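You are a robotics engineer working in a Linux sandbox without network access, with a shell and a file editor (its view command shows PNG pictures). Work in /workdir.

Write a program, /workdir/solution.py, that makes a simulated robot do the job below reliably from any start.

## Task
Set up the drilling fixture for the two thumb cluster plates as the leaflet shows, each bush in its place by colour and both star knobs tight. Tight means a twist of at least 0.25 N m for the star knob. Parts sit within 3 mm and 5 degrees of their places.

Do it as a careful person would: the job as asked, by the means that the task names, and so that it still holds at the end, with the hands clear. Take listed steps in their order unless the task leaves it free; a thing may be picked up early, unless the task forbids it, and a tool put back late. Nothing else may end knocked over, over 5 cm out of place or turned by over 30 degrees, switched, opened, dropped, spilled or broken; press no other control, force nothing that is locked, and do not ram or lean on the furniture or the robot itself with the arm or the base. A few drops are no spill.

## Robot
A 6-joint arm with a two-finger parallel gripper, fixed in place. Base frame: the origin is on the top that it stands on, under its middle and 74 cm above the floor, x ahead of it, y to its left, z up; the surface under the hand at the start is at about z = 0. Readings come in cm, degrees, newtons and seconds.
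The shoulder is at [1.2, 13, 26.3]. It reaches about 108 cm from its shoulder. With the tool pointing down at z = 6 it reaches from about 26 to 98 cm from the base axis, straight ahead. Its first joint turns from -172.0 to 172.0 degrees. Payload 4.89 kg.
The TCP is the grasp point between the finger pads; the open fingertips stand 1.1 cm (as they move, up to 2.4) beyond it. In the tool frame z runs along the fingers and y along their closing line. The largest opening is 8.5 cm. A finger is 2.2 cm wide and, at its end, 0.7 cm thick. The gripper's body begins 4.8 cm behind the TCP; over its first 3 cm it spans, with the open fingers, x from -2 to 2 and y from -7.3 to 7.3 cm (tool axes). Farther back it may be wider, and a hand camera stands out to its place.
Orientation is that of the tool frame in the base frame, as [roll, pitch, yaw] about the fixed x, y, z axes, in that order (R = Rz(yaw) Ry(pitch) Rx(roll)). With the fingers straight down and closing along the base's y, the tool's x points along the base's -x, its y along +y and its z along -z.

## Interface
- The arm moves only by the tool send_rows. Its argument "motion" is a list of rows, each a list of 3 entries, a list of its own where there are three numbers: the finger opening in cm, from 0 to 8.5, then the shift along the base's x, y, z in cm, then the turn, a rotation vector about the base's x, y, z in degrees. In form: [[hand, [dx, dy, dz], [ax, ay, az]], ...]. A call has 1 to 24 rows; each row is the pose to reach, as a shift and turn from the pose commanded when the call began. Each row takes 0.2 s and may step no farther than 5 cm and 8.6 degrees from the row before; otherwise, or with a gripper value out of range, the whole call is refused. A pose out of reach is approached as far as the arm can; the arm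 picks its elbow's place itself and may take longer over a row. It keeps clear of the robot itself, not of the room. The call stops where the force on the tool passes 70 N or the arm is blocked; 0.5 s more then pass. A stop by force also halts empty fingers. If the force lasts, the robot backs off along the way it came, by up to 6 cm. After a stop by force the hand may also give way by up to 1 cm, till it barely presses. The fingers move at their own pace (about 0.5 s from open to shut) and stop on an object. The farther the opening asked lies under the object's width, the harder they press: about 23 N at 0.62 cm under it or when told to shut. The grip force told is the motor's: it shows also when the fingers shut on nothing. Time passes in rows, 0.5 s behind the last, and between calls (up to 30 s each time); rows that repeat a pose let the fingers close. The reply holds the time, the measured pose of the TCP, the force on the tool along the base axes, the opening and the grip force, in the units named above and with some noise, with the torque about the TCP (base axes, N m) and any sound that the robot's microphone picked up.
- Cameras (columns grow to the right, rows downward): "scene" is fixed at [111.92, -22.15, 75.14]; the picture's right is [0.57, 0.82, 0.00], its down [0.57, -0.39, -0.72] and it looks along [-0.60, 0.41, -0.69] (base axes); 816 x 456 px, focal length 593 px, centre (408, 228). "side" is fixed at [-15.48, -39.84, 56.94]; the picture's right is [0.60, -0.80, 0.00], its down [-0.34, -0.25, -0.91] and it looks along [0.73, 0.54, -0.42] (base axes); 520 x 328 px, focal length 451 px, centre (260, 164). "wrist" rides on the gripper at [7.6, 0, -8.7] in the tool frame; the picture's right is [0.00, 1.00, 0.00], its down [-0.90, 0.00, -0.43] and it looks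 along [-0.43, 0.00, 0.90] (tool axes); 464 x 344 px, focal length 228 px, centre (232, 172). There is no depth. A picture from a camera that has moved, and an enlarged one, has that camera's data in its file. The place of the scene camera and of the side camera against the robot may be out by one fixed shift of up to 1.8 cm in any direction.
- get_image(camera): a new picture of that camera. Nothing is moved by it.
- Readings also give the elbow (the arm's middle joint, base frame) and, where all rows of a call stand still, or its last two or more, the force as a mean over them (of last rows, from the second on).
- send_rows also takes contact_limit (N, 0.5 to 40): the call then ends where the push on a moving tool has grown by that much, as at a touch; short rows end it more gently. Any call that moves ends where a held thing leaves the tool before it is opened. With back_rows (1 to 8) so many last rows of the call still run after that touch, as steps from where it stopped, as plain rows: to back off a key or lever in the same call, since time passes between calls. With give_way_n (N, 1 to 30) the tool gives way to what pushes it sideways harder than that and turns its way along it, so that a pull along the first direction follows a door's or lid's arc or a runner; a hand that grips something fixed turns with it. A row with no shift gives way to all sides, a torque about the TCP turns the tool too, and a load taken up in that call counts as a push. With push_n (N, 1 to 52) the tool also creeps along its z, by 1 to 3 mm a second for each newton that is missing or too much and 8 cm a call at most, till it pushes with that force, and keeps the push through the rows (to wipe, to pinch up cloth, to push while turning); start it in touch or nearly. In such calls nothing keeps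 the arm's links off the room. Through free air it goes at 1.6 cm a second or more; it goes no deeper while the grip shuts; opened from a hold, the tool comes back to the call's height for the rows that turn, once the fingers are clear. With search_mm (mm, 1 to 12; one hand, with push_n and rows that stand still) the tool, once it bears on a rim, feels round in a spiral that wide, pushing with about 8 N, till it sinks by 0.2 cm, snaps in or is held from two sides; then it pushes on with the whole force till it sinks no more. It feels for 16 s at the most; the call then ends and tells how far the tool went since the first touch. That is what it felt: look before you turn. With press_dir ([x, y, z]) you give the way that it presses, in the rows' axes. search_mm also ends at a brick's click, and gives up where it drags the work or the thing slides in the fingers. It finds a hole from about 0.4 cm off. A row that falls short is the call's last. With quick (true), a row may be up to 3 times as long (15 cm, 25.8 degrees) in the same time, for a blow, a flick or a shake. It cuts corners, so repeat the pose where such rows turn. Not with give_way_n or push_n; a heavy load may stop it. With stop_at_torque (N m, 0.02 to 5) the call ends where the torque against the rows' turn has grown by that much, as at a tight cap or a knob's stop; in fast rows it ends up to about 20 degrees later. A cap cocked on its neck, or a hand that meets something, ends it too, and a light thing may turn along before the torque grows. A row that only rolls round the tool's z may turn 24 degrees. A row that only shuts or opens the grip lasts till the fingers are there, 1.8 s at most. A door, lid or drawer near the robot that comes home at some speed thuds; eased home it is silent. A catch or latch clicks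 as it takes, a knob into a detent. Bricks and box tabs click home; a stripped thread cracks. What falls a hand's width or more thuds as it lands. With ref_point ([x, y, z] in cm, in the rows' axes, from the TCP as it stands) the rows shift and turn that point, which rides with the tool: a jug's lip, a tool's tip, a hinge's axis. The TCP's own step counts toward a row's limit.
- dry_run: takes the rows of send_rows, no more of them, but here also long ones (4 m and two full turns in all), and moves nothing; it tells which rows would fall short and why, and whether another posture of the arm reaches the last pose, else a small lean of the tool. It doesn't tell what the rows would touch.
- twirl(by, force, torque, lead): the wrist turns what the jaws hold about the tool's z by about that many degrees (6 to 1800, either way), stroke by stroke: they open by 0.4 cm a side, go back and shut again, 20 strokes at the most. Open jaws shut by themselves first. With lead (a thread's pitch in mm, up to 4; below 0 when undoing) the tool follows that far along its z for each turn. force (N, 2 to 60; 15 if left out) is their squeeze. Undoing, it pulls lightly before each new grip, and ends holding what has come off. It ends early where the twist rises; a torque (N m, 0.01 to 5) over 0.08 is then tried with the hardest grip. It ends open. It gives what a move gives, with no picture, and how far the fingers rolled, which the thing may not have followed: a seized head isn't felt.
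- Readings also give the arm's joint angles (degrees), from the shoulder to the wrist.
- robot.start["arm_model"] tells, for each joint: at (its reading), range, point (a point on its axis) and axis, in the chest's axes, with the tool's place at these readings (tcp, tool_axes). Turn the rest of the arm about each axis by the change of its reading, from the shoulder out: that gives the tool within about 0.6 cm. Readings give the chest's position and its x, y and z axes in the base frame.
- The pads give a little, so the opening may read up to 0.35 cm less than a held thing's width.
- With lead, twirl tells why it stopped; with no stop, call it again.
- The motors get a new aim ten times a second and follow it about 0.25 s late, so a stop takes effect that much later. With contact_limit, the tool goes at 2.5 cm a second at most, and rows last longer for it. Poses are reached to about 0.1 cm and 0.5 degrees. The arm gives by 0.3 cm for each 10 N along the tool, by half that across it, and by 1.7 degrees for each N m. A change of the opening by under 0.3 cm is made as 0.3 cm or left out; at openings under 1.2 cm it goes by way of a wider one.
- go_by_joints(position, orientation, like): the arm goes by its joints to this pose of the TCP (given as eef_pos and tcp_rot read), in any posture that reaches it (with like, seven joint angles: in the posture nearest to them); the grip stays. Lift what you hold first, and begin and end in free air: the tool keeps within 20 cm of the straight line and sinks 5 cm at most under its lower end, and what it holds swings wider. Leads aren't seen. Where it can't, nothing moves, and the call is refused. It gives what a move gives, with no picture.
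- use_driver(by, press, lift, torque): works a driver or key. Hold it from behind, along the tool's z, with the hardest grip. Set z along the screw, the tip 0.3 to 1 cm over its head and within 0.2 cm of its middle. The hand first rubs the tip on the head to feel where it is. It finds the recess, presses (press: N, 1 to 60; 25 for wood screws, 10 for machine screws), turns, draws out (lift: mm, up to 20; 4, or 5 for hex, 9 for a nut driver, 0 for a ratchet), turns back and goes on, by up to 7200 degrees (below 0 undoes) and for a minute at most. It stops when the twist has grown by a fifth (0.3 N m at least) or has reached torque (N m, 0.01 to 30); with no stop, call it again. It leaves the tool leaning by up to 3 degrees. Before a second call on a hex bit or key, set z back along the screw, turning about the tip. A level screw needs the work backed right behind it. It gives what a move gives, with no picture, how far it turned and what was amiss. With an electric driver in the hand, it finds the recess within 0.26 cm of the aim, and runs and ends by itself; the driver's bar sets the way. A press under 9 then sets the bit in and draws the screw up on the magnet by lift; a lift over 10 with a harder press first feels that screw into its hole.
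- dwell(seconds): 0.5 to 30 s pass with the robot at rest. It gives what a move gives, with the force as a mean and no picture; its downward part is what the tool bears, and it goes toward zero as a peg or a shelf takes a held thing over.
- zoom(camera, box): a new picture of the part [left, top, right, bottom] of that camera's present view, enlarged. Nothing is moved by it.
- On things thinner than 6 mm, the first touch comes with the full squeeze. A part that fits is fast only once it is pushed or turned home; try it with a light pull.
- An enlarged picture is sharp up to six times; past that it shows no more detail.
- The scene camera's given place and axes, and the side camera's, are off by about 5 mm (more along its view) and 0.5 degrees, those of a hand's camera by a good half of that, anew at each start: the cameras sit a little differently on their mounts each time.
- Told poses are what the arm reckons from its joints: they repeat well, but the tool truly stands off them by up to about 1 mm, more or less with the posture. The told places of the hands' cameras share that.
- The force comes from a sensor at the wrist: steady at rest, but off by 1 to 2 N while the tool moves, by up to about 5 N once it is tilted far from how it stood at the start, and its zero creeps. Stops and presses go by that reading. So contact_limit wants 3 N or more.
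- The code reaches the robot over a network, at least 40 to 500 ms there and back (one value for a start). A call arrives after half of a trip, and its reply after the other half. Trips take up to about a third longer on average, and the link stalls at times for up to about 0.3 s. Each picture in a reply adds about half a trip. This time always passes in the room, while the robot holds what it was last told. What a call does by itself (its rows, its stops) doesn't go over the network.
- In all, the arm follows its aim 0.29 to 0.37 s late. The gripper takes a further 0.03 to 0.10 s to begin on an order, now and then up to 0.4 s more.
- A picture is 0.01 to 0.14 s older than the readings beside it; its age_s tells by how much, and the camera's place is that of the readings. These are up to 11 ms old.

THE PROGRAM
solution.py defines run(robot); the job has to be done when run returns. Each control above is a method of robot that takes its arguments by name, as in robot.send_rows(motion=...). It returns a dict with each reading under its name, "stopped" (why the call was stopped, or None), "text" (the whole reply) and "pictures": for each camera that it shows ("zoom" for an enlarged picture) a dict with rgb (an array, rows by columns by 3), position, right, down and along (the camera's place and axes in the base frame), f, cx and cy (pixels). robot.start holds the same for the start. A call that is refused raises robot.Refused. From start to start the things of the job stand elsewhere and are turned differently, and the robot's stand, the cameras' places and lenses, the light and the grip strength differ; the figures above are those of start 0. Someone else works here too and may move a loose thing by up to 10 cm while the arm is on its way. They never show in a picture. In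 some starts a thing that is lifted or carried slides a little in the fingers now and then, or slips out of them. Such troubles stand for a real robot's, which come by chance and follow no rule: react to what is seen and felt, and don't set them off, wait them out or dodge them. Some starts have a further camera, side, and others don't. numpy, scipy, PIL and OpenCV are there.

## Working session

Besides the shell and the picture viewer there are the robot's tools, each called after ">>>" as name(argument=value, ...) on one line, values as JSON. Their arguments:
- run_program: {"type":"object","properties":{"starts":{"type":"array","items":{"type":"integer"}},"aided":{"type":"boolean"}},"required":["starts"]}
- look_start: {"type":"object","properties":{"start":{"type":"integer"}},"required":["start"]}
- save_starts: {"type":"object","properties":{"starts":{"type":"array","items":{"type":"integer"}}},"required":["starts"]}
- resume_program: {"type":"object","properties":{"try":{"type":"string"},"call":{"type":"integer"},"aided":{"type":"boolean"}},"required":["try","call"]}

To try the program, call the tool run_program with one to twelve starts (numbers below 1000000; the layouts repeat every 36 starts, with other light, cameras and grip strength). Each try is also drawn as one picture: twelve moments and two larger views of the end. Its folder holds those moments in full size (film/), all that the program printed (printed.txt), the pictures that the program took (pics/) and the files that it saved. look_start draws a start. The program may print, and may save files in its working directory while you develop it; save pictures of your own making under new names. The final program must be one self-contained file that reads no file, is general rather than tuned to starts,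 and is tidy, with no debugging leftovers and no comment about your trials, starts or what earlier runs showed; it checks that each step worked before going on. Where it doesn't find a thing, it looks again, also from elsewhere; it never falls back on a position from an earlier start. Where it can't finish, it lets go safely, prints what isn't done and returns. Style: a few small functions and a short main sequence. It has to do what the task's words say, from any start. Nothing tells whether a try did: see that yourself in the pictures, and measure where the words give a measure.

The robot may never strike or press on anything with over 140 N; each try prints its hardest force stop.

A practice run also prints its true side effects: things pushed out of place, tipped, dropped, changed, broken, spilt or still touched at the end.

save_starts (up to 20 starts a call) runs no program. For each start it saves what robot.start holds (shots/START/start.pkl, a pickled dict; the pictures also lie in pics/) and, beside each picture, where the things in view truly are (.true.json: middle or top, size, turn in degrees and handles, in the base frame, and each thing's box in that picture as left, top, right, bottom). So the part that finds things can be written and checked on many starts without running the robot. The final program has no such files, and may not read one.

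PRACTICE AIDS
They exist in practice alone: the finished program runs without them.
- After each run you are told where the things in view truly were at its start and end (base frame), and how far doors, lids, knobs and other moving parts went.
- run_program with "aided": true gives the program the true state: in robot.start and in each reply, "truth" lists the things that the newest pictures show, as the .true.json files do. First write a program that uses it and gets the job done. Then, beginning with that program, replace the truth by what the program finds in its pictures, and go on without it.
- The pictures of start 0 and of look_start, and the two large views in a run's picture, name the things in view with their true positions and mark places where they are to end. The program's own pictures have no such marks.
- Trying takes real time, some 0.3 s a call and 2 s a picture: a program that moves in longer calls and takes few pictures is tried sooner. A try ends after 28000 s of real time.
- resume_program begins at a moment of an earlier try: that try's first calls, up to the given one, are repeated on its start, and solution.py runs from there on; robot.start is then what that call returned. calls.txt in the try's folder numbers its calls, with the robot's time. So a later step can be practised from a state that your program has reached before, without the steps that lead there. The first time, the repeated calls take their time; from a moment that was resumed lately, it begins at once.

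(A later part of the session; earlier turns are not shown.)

View /tmp/m0.png

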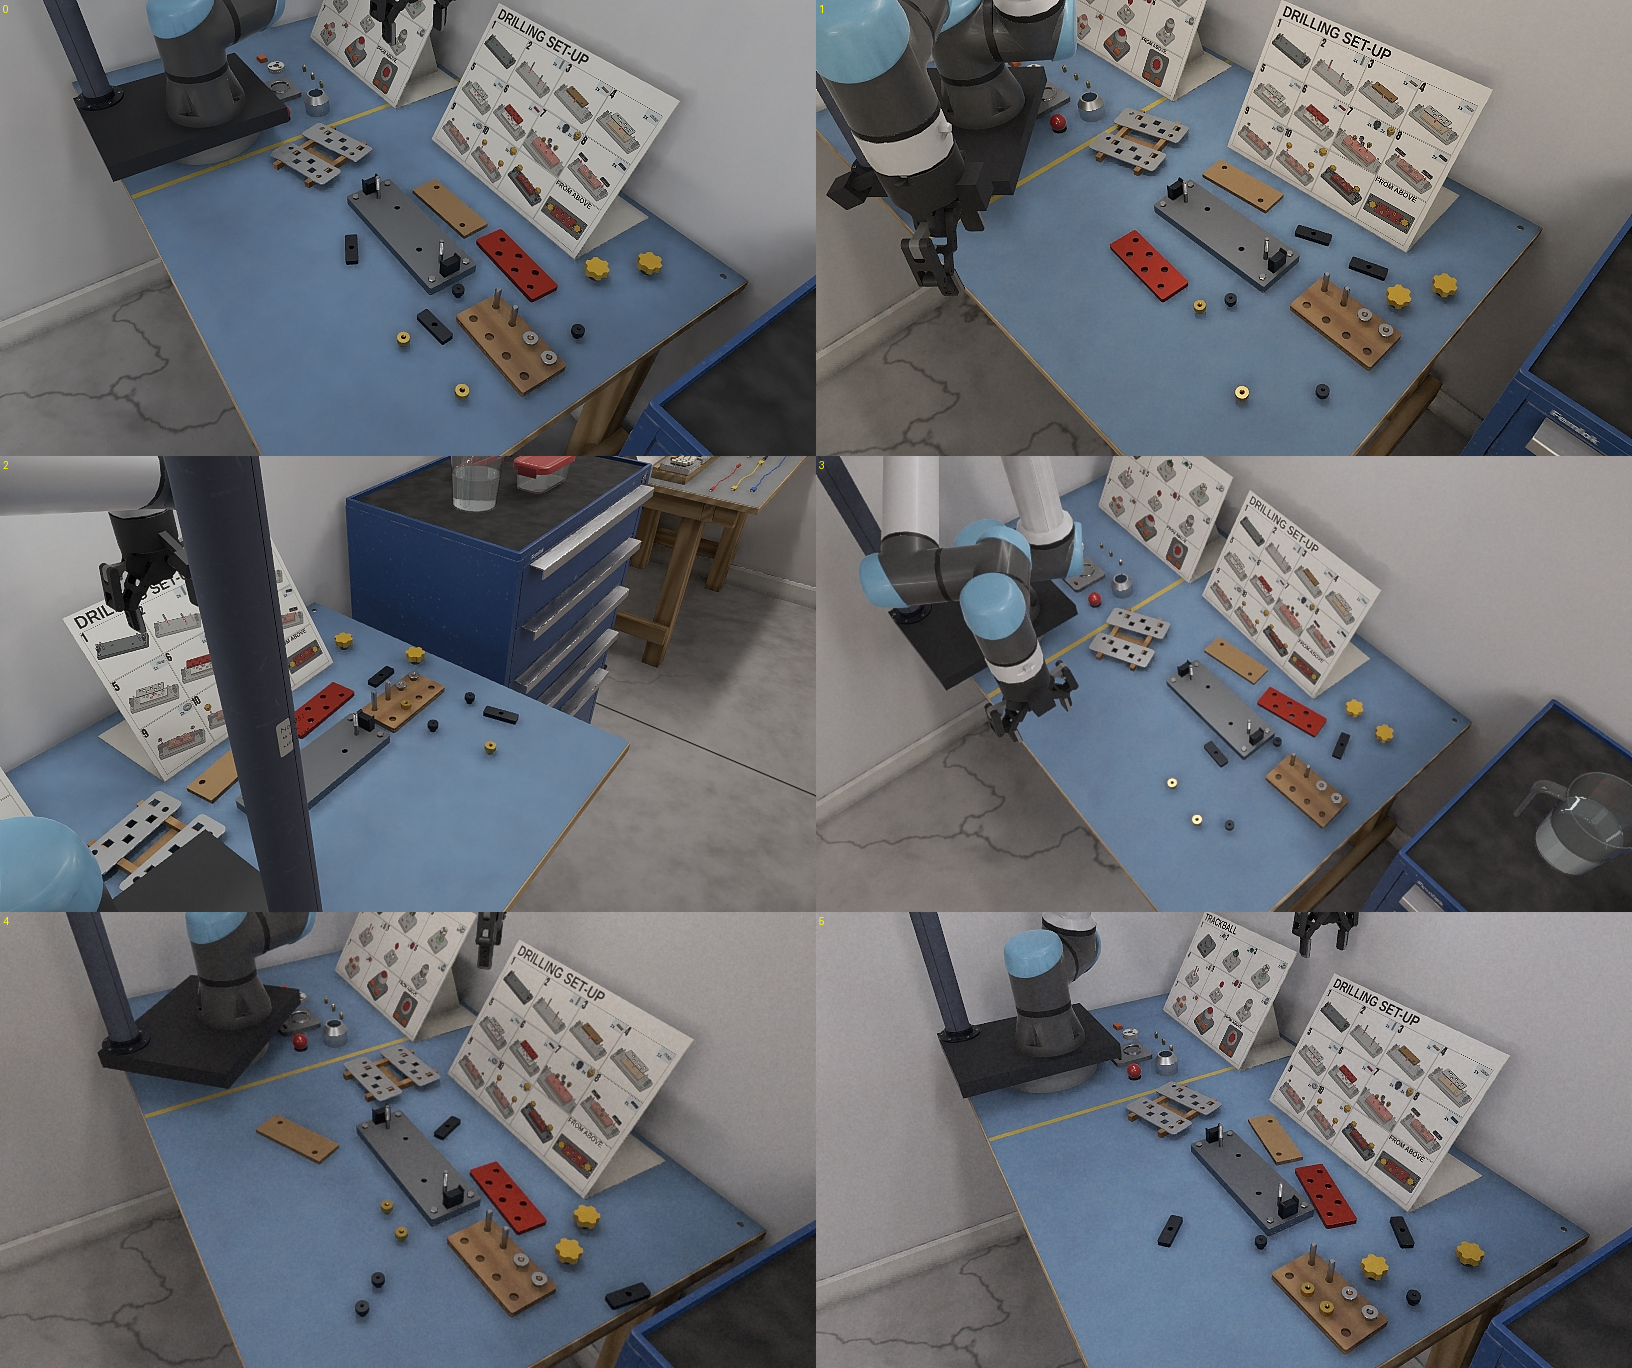

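View /tmp/m6.png

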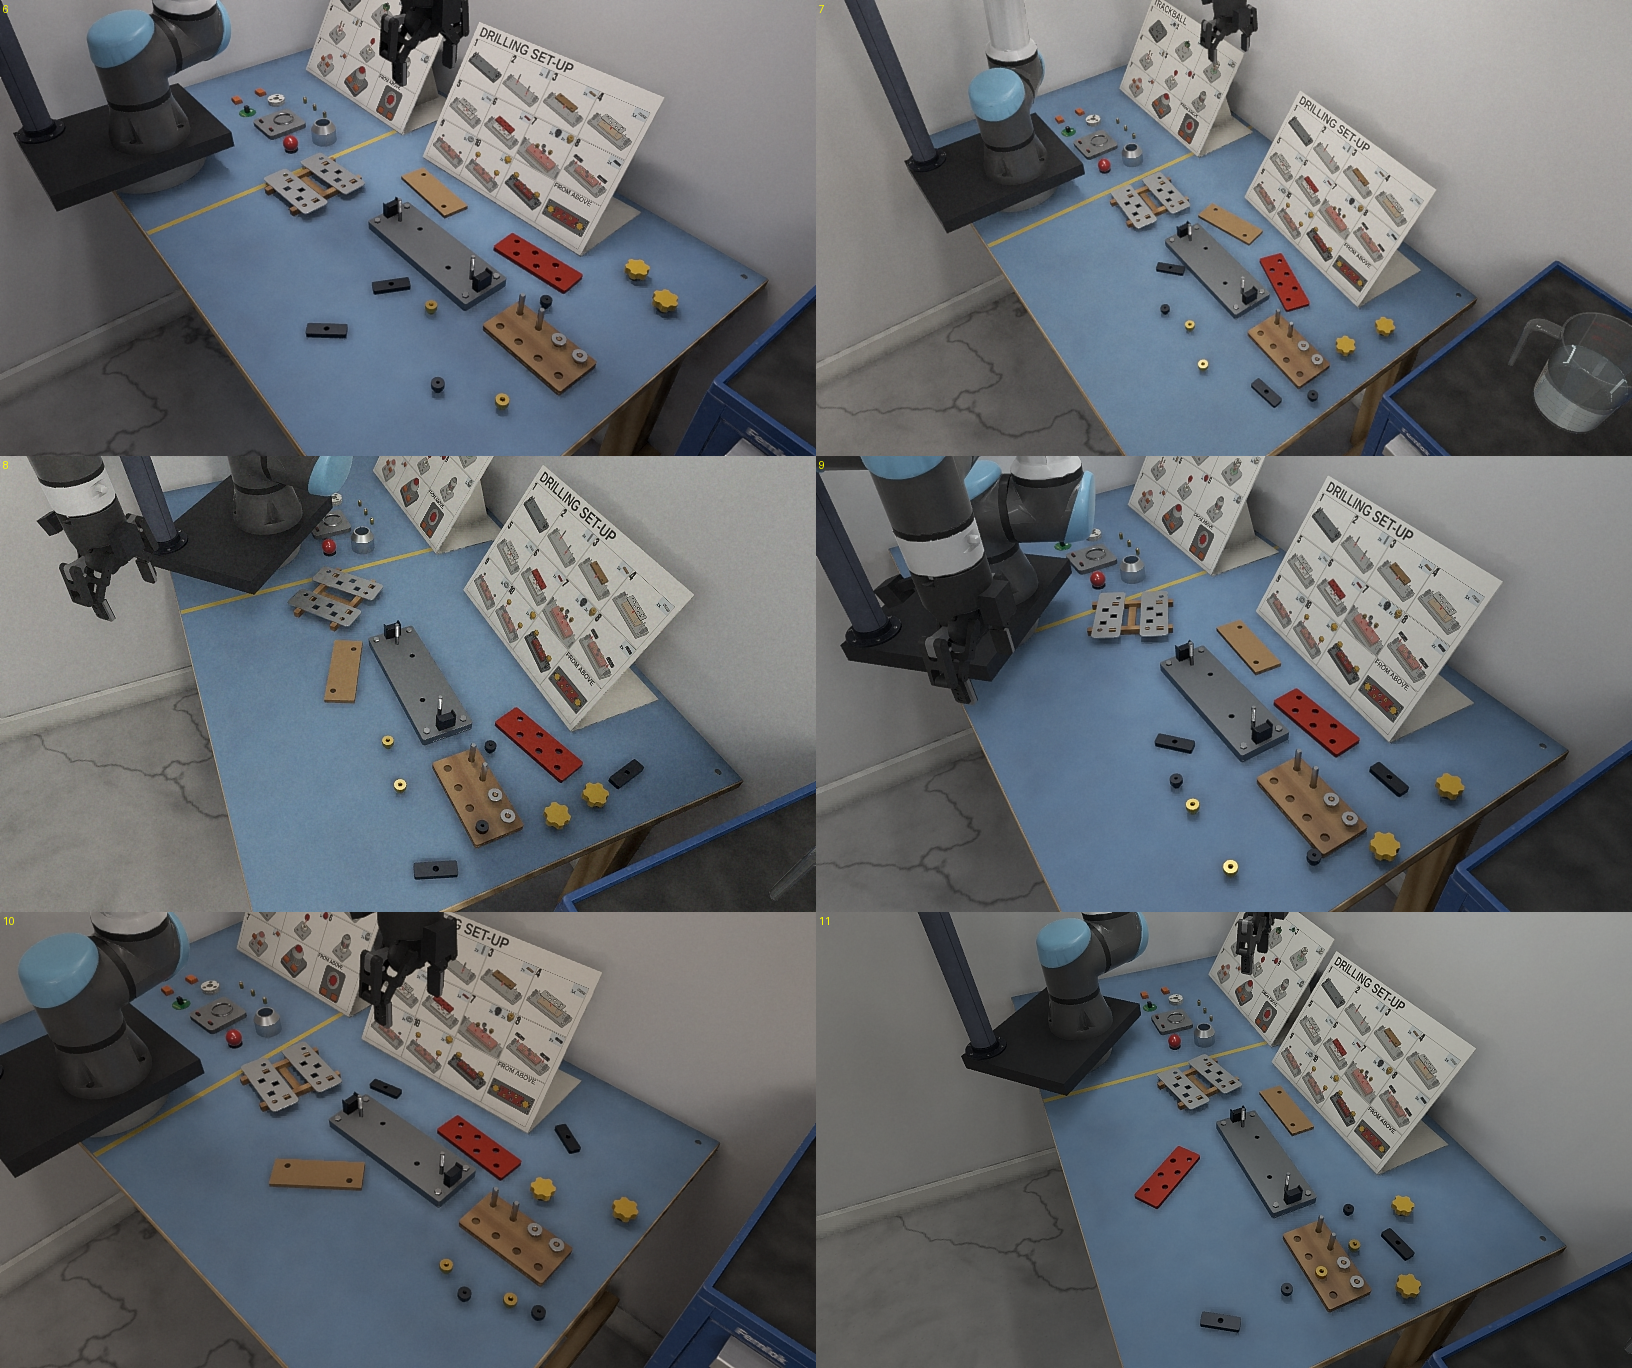

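View /tmp/m12.png

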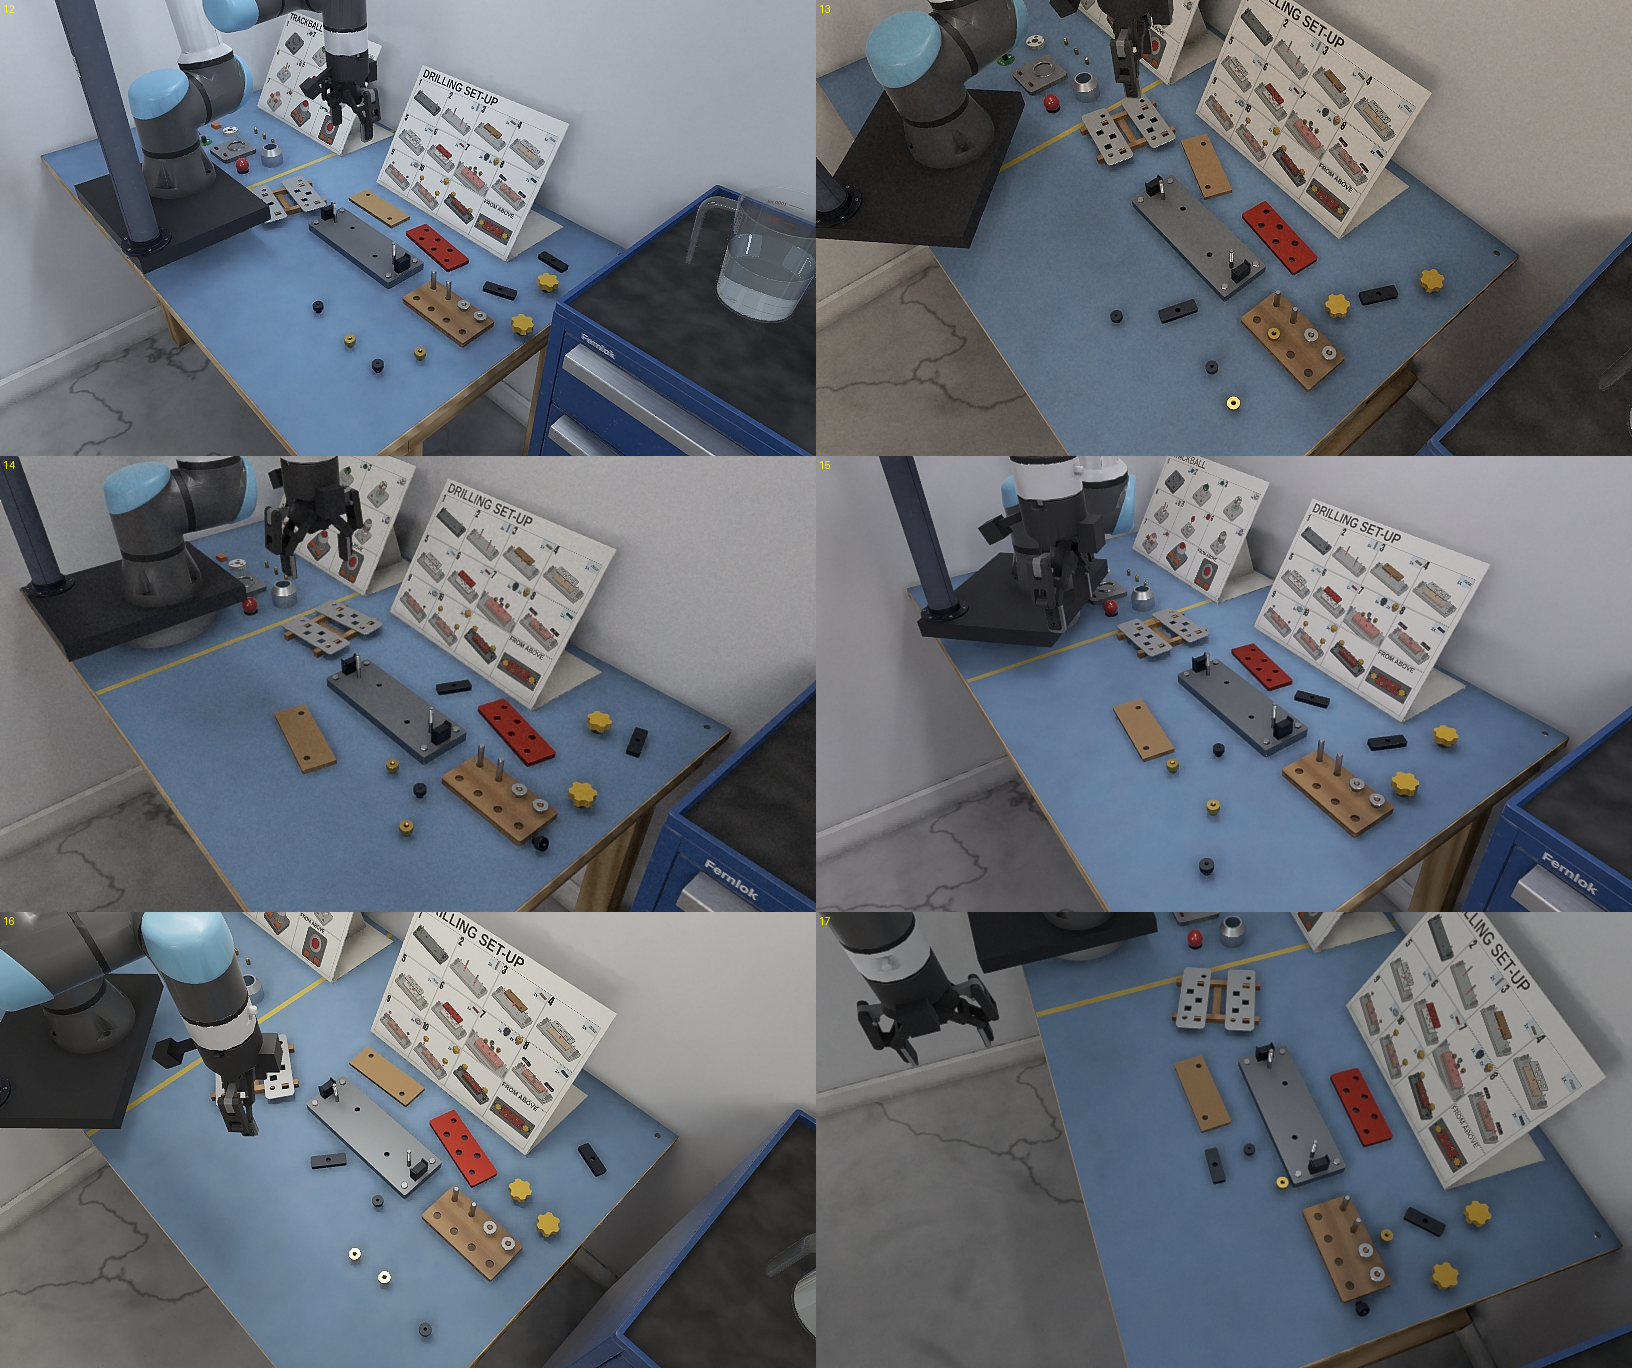

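```bash
cd /workdir; cat > tr.py <<'EOF'
import json,glob,sys,numpy as np
def truth(s):
    T={}
    for f in glob.glob(f'shots/{s}/pics/*.true.json'):
        for t in json.load(open(f))['things']:
            T[(t['name'],tuple(t['centre']))]=t
    return list(T.values())
if __name__=='__main__':
  for s in range(20):
    T=truth(s)
    print(s,len(T),'; '.join(f"{t['name'].replace('drill ','').replace('clamp ','').replace('thumb cluster ','').replace('locating ','').replace('star ','').replace('backing ','').replace(' bush','')} r{np.hypot(*t['centre'][:2]):.0f} z{t['centre'][2]}"+(f" TILT{t['tilt']} {t['size']}" if t['tilt'] else '') for t in sorted(T,key=lambda t:t['name'])))
  import collections
  print(collections.Counter((t['name'],tuple(t['size'])) for s in range(20) for t in truth(s)))
  print(set(k for s in range(20) for t in truth(s) for k in t))
EOF
python3 tr.py
```

```text
0 16 board r56 z0.5; strap r48 z0.5; strap r70 z0.5; washer r82 z2.2; washer r86 z2.2; template r73 z0.5; pin r75 z3.0; pin r78 z3.0; narrow r68 z1.0; narrow r87 z1.0; knob r85 z1.3; knob r93 z1.3; plate r26 z1.6; plate r29 z1.6; wide r69 z1.0; wide r81 z1.0
1 16 board r57 z0.5; strap r84 z0.5; strap r73 z0.5; washer r86 z2.2; washer r90 z2.2; template r51 z0.5; pin r79 z3.0; pin r82 z3.0; narrow r67 z1.0; narrow r87 z1.0; knob r90 z1.3; knob r96 z1.3; plate r33 z1.6; plate r37 z1.6; wide r64 z1.0; wide r79 z1.0
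2 16 board r48 z0.5; strap r77 z0.5; strap r77 z0.5; washer r74 z2.2; washer r77 z2.2; template r64 z0.5; pin r66 z3.0; pin r70 z3.0; narrow r66 z1.0; narrow r77 z1.0; knob r85 z1.3; knob r86 z1.3; plate r29 z1.6; plate r36 z1.6; wide r69 z1.6; wide r67 z1.0
3 16 board r59 z0.5; strap r65 z0.5; strap r88 z0.5; washer r88 z2.2; washer r92 z2.2; template r75 z0.5; pin r81 z3.0; pin r84 z3.0; narrow r75 z1.0; narrow r78 z1.0; knob r96 z1.3; knob r89 z1.3; plate r32 z1.6; plate r34 z1.6; wide r63 z1.0; wide r73 z1.0
4 16 board r38 z0.5; strap r57 z0.5; strap r99 z0.5; washer r85 z2.2; washer r89 z2.2; template r75 z0.5; pin r77 z3.0; pin r81 z3.0; narrow r74 z1.0; narrow r78 z1.0; knob r89 z1.3; knob r88 z1.3; plate r37 z1.6; plate r43 z1.6; wide r63 z1.0; wide r69 z1.0
5 16 board r60 z0.5; strap r91 z0.5; strap r65 z0.5; washer r92 z2.2; washer r96 z2.2; template r76 z0.5; pin r84 z3.0; pin r88 z3.0; narrow r76 z1.0; narrow r98 z1.0; knob r91 z1.3; knob r101 z1.3; plate r36 z1.6; plate r38 z1.6; wide r88 z1.6; wide r92 z1.6
6 16 board r61 z0.5; strap r63 z0.5; strap r64 z0.5; washer r93 z2.2; washer r97 z2.2; template r84 z0.5; pin r85 z3.0; pin r89 z3.0; narrow r88 z1.0; narrow r83 z1.0; knob r100 z1.3; knob r105 z1.3; plate r34 z1.6; plate r40 z1.6; wide r73 z1.0; wide r91 z1.0
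7 16 board r57 z0.5; strap r87 z0.5; strap r51 z0.5; washer r87 z2.2; washer r90 z2.2; template r75 z0.5; pin r79 z3.0; pin r83 z3.0; narrow r59 z1.0; narrow r94 z1.0; knob r93 z1.3; knob r99 z1.3; plate r33 z1.6; plate r39 z1.6; wide r66 z1.0; wide r75 z1.0
8 16 board r47 z0.5; strap r90 z0.5; strap r97 z0.5; washer r85 z2.2; washer r89 z2.2; template r82 z0.5; pin r78 z3.0; pin r81 z3.0; narrow r78 z1.0; narrow r88 z1.6; knob r94 z1.3; knob r95 z1.3; plate r30 z1.6; plate r28 z1.6; wide r67 z1.0; wide r76 z1.0
9 16 board r54 z0.5; strap r52 z0.5; strap r84 z0.5; washer r79 z2.2; washer r83 z2.2; template r70 z0.5; pin r71 z3.0; pin r75 z3.0; narrow r58 z1.0; narrow r82 z1.0; knob r88 z1.3; knob r93 z1.3; plate r26 z1.6; plate r35 z1.6; wide r64 z1.0; wide r75 z1.0
10 16 board r46 z0.5; strap r53 z0.5; strap r87 z0.5; washer r83 z2.2; washer r87 z2.2; template r71 z0.5; pin r76 z3.0; pin r80 z3.0; narrow r78 z1.0; narrow r88 z1.0; knob r83 z1.3; knob r96 z1.3; plate r30 z1.6; plate r39 z1.6; wide r74 z1.0; wide r84 z1.0
11 16 board r59 z0.5; strap r84 z0.5; strap r93 z0.5; washer r88 z2.2; washer r92 z2.2; template r52 z0.5; pin r81 z3.0; pin r84 z3.0; narrow r85 z1.0; narrow r82 z1.0; knob r98 z1.3; knob r90 z1.3; plate r35 z1.6; plate r39 z1.6; wide r87 z1.0; wide r87 z1.6
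12 16 board r48 z0.5; strap r75 z0.5; strap r84 z0.5; washer r70 z2.2; washer r73 z2.2; template r60 z0.5; pin r63 z3.0; pin r66 z3.0; narrow r46 z1.0; narrow r64 z1.0; knob r81 z1.3; knob r83 z1.3; plate r23 z1.6; plate r32 z1.6; wide r56 z1.0; wide r68 z1.0
13 16 board r52 z0.5; strap r57 z0.5; strap r87 z0.5; washer r79 z2.2; washer r83 z2.2; template r68 z0.5; pin r71 z3.0; pin r75 z3.0; narrow r50 z1.0; narrow r68 z1.0; knob r81 z1.3; knob r95 z1.3; plate r33 z1.6; plate r42 z1.6; wide r74 z1.6; wide r74 z1.0
14 16 board r51 z0.5; strap r98 z0.5; strap r65 z0.5; washer r85 z2.2; washer r89 z2.2; template r79 z0.5; pin r78 z3.0; pin r81 z3.0; narrow r74 z1.0; narrow r92 z0.9 TILT63 [2.0, 2.0, 1.9]; knob r93 z1.3; knob r91 z1.3; plate r34 z1.6; plate r40 z1.6; wide r67 z1.0; wide r77 z1.0
15 16 board r50 z0.5; strap r69 z0.5; strap r85 z0.5; washer r85 z2.2; washer r89 z2.2; template r56 z0.5; pin r78 z3.0; pin r81 z3.0; narrow r64 z1.0; narrow r82 z1.0; knob r91 z1.3; knob r93 z1.3; plate r29 z1.6; plate r35 z1.6; wide r62 z1.0; wide r73 z1.0
16 16 board r61 z0.5; strap r102 z0.5; strap r57 z0.5; washer r88 z2.2; washer r92 z2.2; template r79 z0.5; pin r81 z3.0; pin r84 z3.0; narrow r69 z1.0; narrow r88 z1.0; knob r97 z1.3; knob r91 z1.3; plate r31 z1.6; plate r39 z1.6; wide r71 z1.0; wide r78 z1.0
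17 16 board r51 z0.5; strap r66 z0.5; strap r94 z0.5; washer r91 z2.2; washer r95 z2.2; template r72 z0.5; pin r84 z3.0; pin r87 z3.0; narrow r66 z1.0; narrow r98 z0.9 TILT63 [2.0, 2.0, 1.9]; knob r102 z1.3; knob r99 z1.3; plate r33 z1.6; plate r41 z1.6; wide r75 z1.0; wide r91 z1.0
18 16 board r50 z0.5; strap r90 z0.5; strap r94 z0.5; washer r86 z2.2; washer r90 z2.2; template r70 z0.5; pin r78 z3.0; pin r82 z3.0; narrow r69 z1.0; narrow r73 z1.0; knob r95 z1.3; knob r88 z1.3; plate r34 z1.6; plate r40 z1.6; wide r64 z1.0; wide r85 z1.6
19 16 board r54 z0.5; strap r64 z0.5; strap r93 z0.5; washer r88 z2.2; washer r92 z2.2; template r77 z0.5; pin r80 z3.0; pin r84 z3.0; narrow r84 z1.6; narrow r98 z1.0; knob r99 z1.3; knob r101 z1.3; plate r36 z1.6; plate r36 z1.6; wide r88 z1.0; wide r88 z1.6
Counter({('thumb cluster plate', (15.6, 5.6, 0.3)): 40, ('wide drill bush', (2.0, 2.0, 1.9)): 40, ('narrow drill bush', (2.0, 2.0, 1.9)): 40, ('locating pin', (1.0, 1.0, 4.8)): 40, ('clamp strap', (6.4, 2.2, 1.0)): 40, ('clamp washer', (2.3, 2.3, 0.4)): 40, ('star knob', (3.9, 3.8, 2.6)): 40, ('backing board', (15.6, 5.6, 0.9)): 20, ('drill template', (15.6, 5.6, 1.0)): 20})
{'foot_top_z', 'yaw', 'box', 'size', 'tilt', 'centre', 'name'}
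```

>>> look_start(start=17)

```text
time_s: 0.0
eef_pos: [53.28, -23.57, 31.95]
tcp_rot: [180.0, 0.0, -180.0]
wrist_force: [0.0, 0.0, 0.0]
wrist_torque: [0.0, 0.0, 0.0]
gripper_width: 8.52
gripper_force: 0.0
joint angles: [-41.1, 5.4, 0.0, 103.1, 108.5, 90.0, -41.1]
elbow: [9.4, -2.1, 68.6]
chest position: [-0.11, 0.01, 26.29]
chest axes: [[1.0, 0.0004, 0.0], [-0.0004, 1.0, 0.0], [0.0, 0.0, 1.0]]
pictures: runs/003_start17/pics/000_scene.png, runs/003_start17/pics/000_wrist.png, runs/003_start17/pics/000_side.png
```

View /workdir/runs/003_start17/pics/000_scene.png

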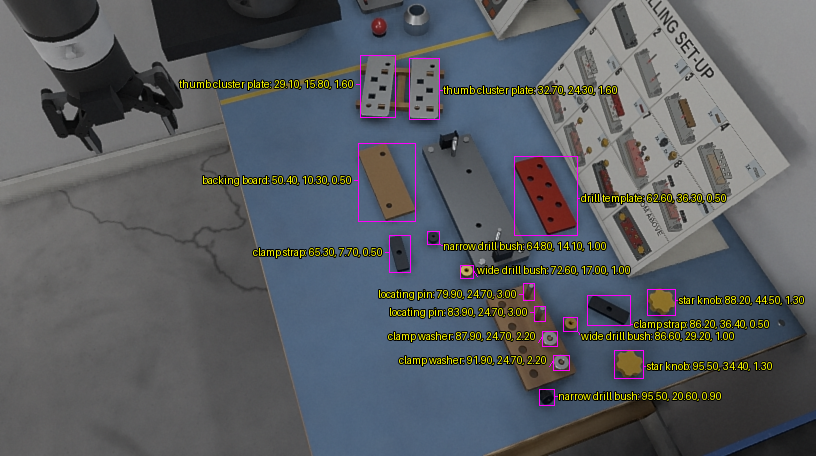

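```bash
cd /workdir; cat > solution.py <<'EOF'
import numpy as np
from PIL import Image
def run(robot):
    s=robot.start
    print(s['text'])
    # leaflet panels at 6x
    k=0
    for y in range(0,260,60):
        for x in range(420,700,120):
            r=robot.zoom(camera='scene',box=[x,y,x+136,y+76])
            k+=1
    print(robot.dry_run(motion=[[8.5,[50,10,-28],[0,0,0]]])['text'])
    print(robot.dry_run(motion=[[8.5,[58,15,-30],[0,0,0]]])['text'])
    print(robot.dry_run(motion=[[8.5,[-20,-15,-30],[0,0,0]]]))
EOF
```

```text
(no output)
```

>>> run_program(starts=[0])

```text
start 0: the program ran to its end; ended at 2 s after 18 calls; force stops 0; side effects: none; picture: runs/004_start0/film.png
truly, at the start (base frame, cm): backing board middle [48.5, 28.8, 0.5], turned 2.0 degrees; thumb cluster plate middle [22.6, 12.0, 1.6], turned 16.0 degrees; thumb cluster plate middle [19.9, 20.8, 1.6], turned 18.0 degrees; drill template middle [66.2, 29.6, 0.5], turned 177.0 degrees; wide drill bush middle [69.0, 4.9, 1.0], turned -164.0 degrees; narrow drill bush middle [66.1, 17.5, 1.0], turned 165.0 degrees; narrow drill bush middle [82.5, 27.7, 1.0], turned 157.0 degrees; wide drill bush middle [80.9, 6.8, 1.0], turned -9.0 degrees; locating pin middle [71.8, 20.5, 3.0], turned -1.0 degrees; clamp strap middle [47.8, 8.2, 0.5], turned 151.0 degrees; clamp washer middle [79.8, 20.3, 2.2], turned -1.0 degrees; locating pin middle [75.8, 20.4, 3.0], turned -1.0 degrees; clamp strap middle [69.2, 10.5, 0.5], turned -176.0 degrees; clamp washer middle [83.8, 20.2, 2.2], turned -1.0 degrees; star knob middle [75.5, 39.0, 1.3], turned 83.0 degrees; star knob middle [79.5, 47.3, 1.3], turned 12.0 degrees
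truly, at the end (base frame, cm): backing board middle [48.5, 28.8, 0.5], turned 2.0 degrees; thumb cluster plate middle [22.6, 12.0, 1.6], turned 16.0 degrees; thumb cluster plate middle [19.9, 20.8, 1.6], turned 18.0 degrees; drill template middle [66.2, 29.6, 0.5], turned 177.0 degrees; wide drill bush middle [69.0, 4.9, 1.0], turned -164.0 degrees; narrow drill bush middle [66.1, 17.5, 1.0], turned 165.0 degrees; narrow drill bush middle [82.5, 27.7, 1.0], turned 157.0 degrees; wide drill bush middle [80.9, 6.8, 1.0], turned -9.0 degrees; locating pin middle [71.8, 20.5, 3.0], turned -1.0 degrees; clamp strap middle [47.8, 8.2, 0.5], turned 151.0 degrees; clamp washer middle [79.8, 20.3, 2.2], turned -1.0 degrees; locating pin middle [75.8, 20.4, 3.0], turned -1.0 degrees; clamp strap middle [69.2, 10.5, 0.5], turned -176.0 degrees; clamp washer middle [83.8, 20.2, 2.2], turned -1.0 degrees; star knob middle [75.5, 39.0, 1.3], turned 83.0 degrees; star knob middle [79.5, 47.3, 1.3], turned 12.0 degrees
time_s: 0.0
eef_pos: [39.64, 26.61, 32.52]
tcp_rot: [180.0, -0.1, -179.9]
wrist_force: [0.0, 0.0, 0.0]
wrist_torque: [0.0, 0.0, 0.0]
gripper_width: 8.53
gripper_force: 0.1
joint angles: [20.2, -9.0, 0.0, 116.2, 107.1, 90.0, 20.1]
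elbow: [-0.51, -1.59, 68.28]
chest position: [0.01, 0.01, 26.29]
chest axes: [[1.0, 0.0, 0.0], [0.0, 1.0, 0.0], [0.0, 0.0, 1.0]]
every row is in reach
would fall short: row 1 (row 1: joint 3 at its end (1 is at the shoulder); short by 9.2 cm and 0.0 degrees; no clear posture reaches the last pose from here)
{'stopped': None, 'text': "would fall short: row 1 (row 1: the arm would meet the robot's body; short by 12.1 cm and 0.0 degrees; no clear posture reaches the last pose from here; it does with the tool turned by [-15.0, 0.0, 0.0] degrees about the base axes)", 'would fall short': "row 1 (row 1: the arm would meet the robot's body; short by 12.1 cm and 0.0 degrees; no clear posture reaches the last pose from here; it does with the tool turned by [-15.0, 0.0, 0.0] degrees about the base axes)", 'pictures': {}}
```

```bash
cd /workdir; cat > leaf.py <<'EOF'
import json,glob,cv2,numpy as np
d='runs/004_start0/pics/'
base=json.load(open(d+'000_scene.json'))
# leaflet corners in z0 of run 002
z=dict(f=1039.3,cx=141.4,cy=399.9)
c=np.array([[302,6],[619,178],[434,453],[183,244]],float)
n=(c-[z['cx'],z['cy']])/z['f']
W,H=1700,1300
Hm=cv2.getPerspectiveTransform(np.float32([[0,0],[W,0],[W,H],[0,H]]),np.float32(n))
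out=np.zeros((H,W,3),np.uint8)
for f in sorted(glob.glob(d+'*zoom.png')):
    j=json.load(open(f[:-3]+'json')); im=cv2.imread(f)
    K=np.array([[j['f'],0,j['cx']],[0,j['f'],j['cy']],[0,0,1]])
    w=cv2.warpPerspective(im,K@Hm,(W,H),flags=cv2.WARP_INVERSE_MAP|cv2.INTER_CUBIC)
    m=cv2.warpPerspective(np.ones(im.shape[:2],np.uint8),K@Hm,(W,H),flags=cv2.WARP_INVERSE_MAP|cv2.INTER_NEAREST)
    m=cv2.erode(m,np.ones((7,7),np.uint8))>0
    out[m]=w[m]
cv2.imwrite('/tmp/leaf.png',np.clip(out*1.4,0,255).astype(np.uint8))
EOF
python3 leaf.py
```

```text
(no output)
```

View /tmp/leaf.png

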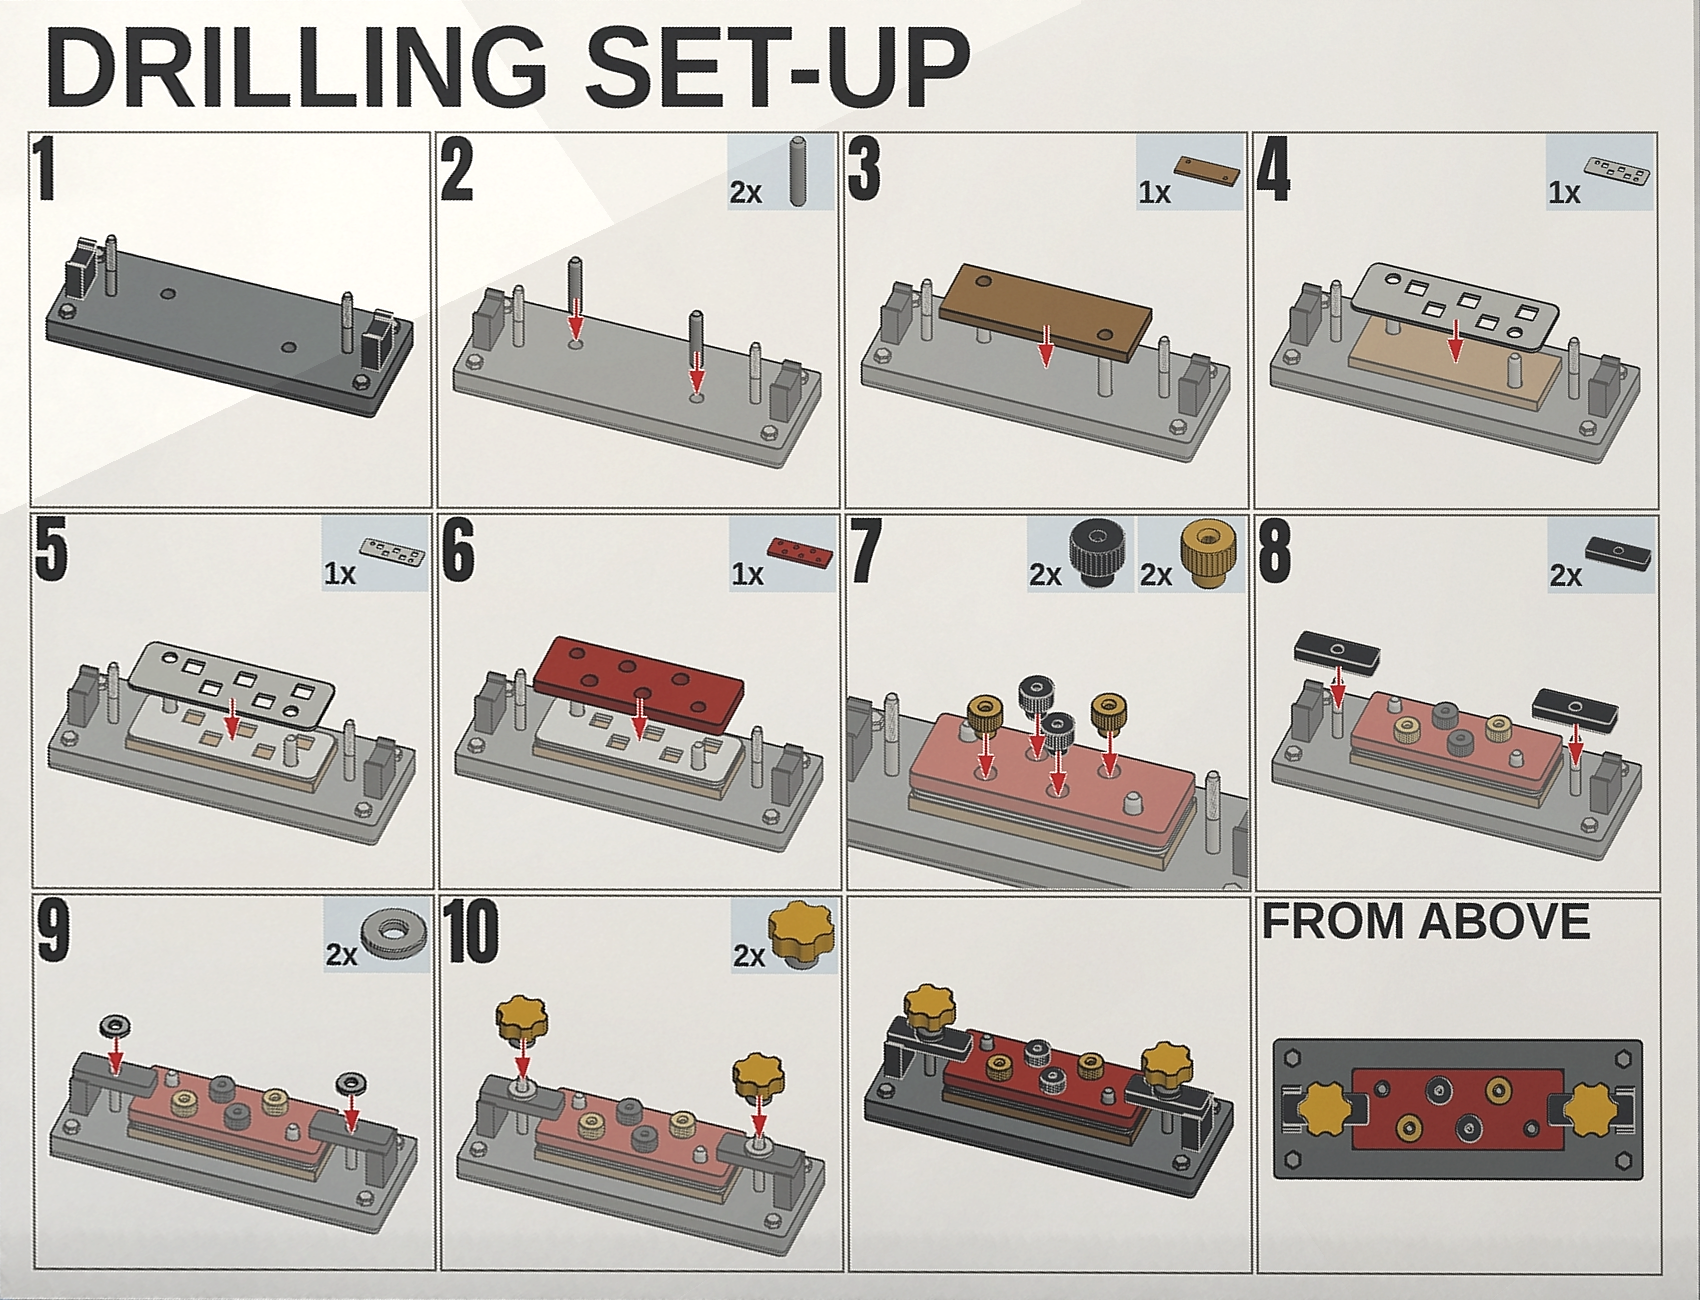

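```bash
cd /workdir; cat > solution.py <<'EOF'
import numpy as np, time
from scipy.spatial.transform import Rotation as Rot
def run(robot):
    t=time.time()
    r=robot.send_rows(motion=[[8.5,[0,-2*i,-1.0*i],[0,0,0]] for i in range(1,6)])
    print(time.time()-t, r['text'], r.keys(), list(r['pictures'].keys()))
    t=time.time()
    r=robot.go_by_joints(position=[45,17,20],orientation=[180,0,180])
    print(time.time()-t, r['text'], r.keys(), list(r['pictures'].keys()))
    t=time.time()
    r=robot.get_image(camera='wrist')
    print(time.time()-t, r['text'], r.keys(), list(r['pictures'].keys()))
    t=time.time()
    r=robot.zoom(camera='wrist',box=[116,30,348,202])
    print(time.time()-t, r['text'], r.keys(), list(r['pictures'].keys()), r['pictures']['zoom']['rgb'].shape)
    t=time.time()
    r=robot.zoom(camera='wrist',box=[0,0,464,344])
    print(time.time()-t, r['text'], r.keys(), list(r['pictures'].keys()), r['pictures']['zoom']['rgb'].shape)
    t=time.time()
    r=robot.zoom(camera='wrist',box=[200.5,100.2,300,300])
    print(time.time()-t, r['text'], r.keys(), list(r['pictures'].keys()), r['pictures']['zoom']['rgb'].shape)
    t=time.time()
    r=robot.dwell(seconds=0.5)
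    print(time.time()-t, r['text'], r.keys(), list(r['pictures'].keys()))
    t=time.time()
    r=robot.send_rows(motion=[[0,[0,0,0],[0,0,0]] for i in range(1,3)])
    print(time.time()-t, r['text'], r.keys(), list(r['pictures'].keys()))
    import inspect
    print([a for a in dir(robot) if not a.startswith('_')])
EOF
```

```text
(no output)
```

>>> run_program(starts=[0])

```text
start 0: the program ran to its end; ended at 6 s after 8 calls; force stops 0; side effects: none; picture: runs/005_start0/film.png
truly, at the start (base frame, cm): backing board middle [48.5, 28.8, 0.5], turned 2.0 degrees; thumb cluster plate middle [22.6, 12.0, 1.6], turned 16.0 degrees; thumb cluster plate middle [19.9, 20.8, 1.6], turned 18.0 degrees; drill template middle [66.2, 29.6, 0.5], turned 177.0 degrees; wide drill bush middle [69.0, 4.9, 1.0], turned -164.0 degrees; narrow drill bush middle [66.1, 17.5, 1.0], turned 165.0 degrees; narrow drill bush middle [82.5, 27.7, 1.0], turned 157.0 degrees; wide drill bush middle [80.9, 6.8, 1.0], turned -9.0 degrees; locating pin middle [71.8, 20.5, 3.0], turned -1.0 degrees; clamp strap middle [47.8, 8.2, 0.5], turned 151.0 degrees; clamp washer middle [79.8, 20.3, 2.2], turned -1.0 degrees; locating pin middle [75.8, 20.4, 3.0], turned -1.0 degrees; clamp strap middle [69.2, 10.5, 0.5], turned -176.0 degrees; clamp washer middle [83.8, 20.2, 2.2], turned -1.0 degrees; star knob middle [75.5, 39.0, 1.3], turned 83.0 degrees; star knob middle [79.5, 47.3, 1.3], turned 12.0 degrees
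truly, at the end (base frame, cm): backing board middle [48.5, 28.8, 0.5], turned 2.0 degrees; thumb cluster plate middle [22.6, 12.0, 1.6], turned 16.0 degrees; thumb cluster plate middle [19.9, 20.8, 1.6], turned 18.0 degrees; drill template middle [66.2, 29.6, 0.5], turned 177.0 degrees; wide drill bush middle [69.0, 4.9, 1.0], turned -164.0 degrees; narrow drill bush middle [66.1, 17.5, 1.0], turned 165.0 degrees; narrow drill bush middle [82.5, 27.7, 1.0], turned 157.0 degrees; wide drill bush middle [80.9, 6.8, 1.0], turned -9.0 degrees; locating pin middle [71.8, 20.5, 3.0], turned -1.0 degrees; clamp strap middle [47.8, 8.2, 0.5], turned 151.0 degrees; clamp washer middle [79.8, 20.3, 2.2], turned -1.0 degrees; locating pin middle [75.8, 20.4, 3.0], turned -1.0 degrees; clamp strap middle [69.2, 10.5, 0.5], turned -176.0 degrees; clamp washer middle [83.8, 20.2, 2.2], turned -1.0 degrees; star knob middle [75.5, 39.0, 1.3], turned 83.0 degrees; star knob middle [79.5, 47.3, 1.3], turned 12.0 degrees
, -179.9]
wrist_force: [-0.5, -0.4, 1.1]
wrist_torque: [0.03, -0.08, 0.01]
gripper_width: 8.53
gripper_force: 0.2
joint angles: [5.2, -0.1, 0.0, 128.9, 128.5, 90.0, 5.1]
elbow: [5.92, 0.71, 68.8]
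chest position: [0.01, 0.01, 26.29]
chest axes: [[1.0, 0.0, 0.0], [0.0, 1.0, 0.0], [0.0, 0.0, 1.0]] dict_keys(['stopped', 'text', 'time_s', 'eef_pos', 'tcp_rot', 'wrist_force', 'wrist_torque', 'gripper_width', 'gripper_force', 'joint angles', 'elbow', 'chest position', 'chest axes', 'pictures']) []
0.6953320503234863 taken dict_keys(['stopped', 'text', 'taken', 'pictures']) ['wrist']
0.49996280670166016 2.00 times; it has an f, cx and cy of its own dict_keys(['stopped', 'text', '2.00 times; it has an f, cx and cy of its own', 'pictures']) ['zoom'] (344, 464, 3)
0.4920778274536133 1.00 times; it has an f, cx and cy of its own dict_keys(['stopped', 'text', '1.00 times; it has an f, cx and cy of its own', 'pictures']) ['zoom'] (344, 464, 3)
0.46679067611694336 1.72 times; it has an f, cx and cy of its own dict_keys(['stopped', 'text', '1.72 times; it has an f, cx and cy of its own', 'pictures']) ['zoom'] (344, 464, 3)
0.8085677623748779 time_s: 4.4
eef_pos: [45.01, 17.03, 20.01]
tcp_rot: [180.0, -0.1, -179.9]
wrist_force: [-0.6, -0.5, 1.0]
mean force: [-0.61, -0.4, 1.11]
wrist_torque: [0.04, -0.1, 0.02]
gripper_width: 8.53
gripper_force: 0.2
joint angles: [5.2, -0.2, 0.0, 129.0, 128.8, 90.0, 5.1]
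elbow: [5.81, 0.68, 68.78]
chest position: [0.01, 0.01, 26.29]
chest axes: [[1.0, 0.0, 0.0], [0.0, 1.0, 0.0], [0.0, 0.0, 1.0]] dict_keys(['stopped', 'text', 'time_s', 'eef_pos', 'tcp_rot', 'wrist_force', 'mean force', 'wrist_torque', 'gripper_width', 'gripper_force', 'joint angles', 'elbow', 'chest position', 'chest axes', 'pictures']) []
1.2004773616790771 time_s: 6.1
eef_pos: [45.01, 17.03, 20.0]
tcp_rot: [180.0, -0.1, -179.9]
wrist_force: [-0.6, -0.5, 1.3]
mean force: [-0.58, -0.41, 1.1]
wrist_torque: [0.05, -0.09, 0.02]
gripper_width: 0.0
gripper_force: 17.4
joint angles: [5.2, -0.2, 0.0, 129.0, 128.8, 90.0, 5.1]
elbow: [5.81, 0.68, 68.78]
joints allow a turn about the tool's z of: [170.0, -180.0]
chest position: [0.01, 0.01, 26.29]
chest axes: [[1.0, 0.0, 0.0], [0.0, 1.0, 0.0], [0.0, 0.0, 1.0]] dict_keys(['stopped', 'text', 'time_s', 'eef_pos', 'tcp_rot', 'wrist_force', 'mean force', 'wrist_torque', 'gripper_width', 'gripper_force', 'joint angles', 'elbow', "joints allow a turn about the tool's z of", 'chest position', 'chest axes', 'pictures']) []
['Refused', 'start']
```

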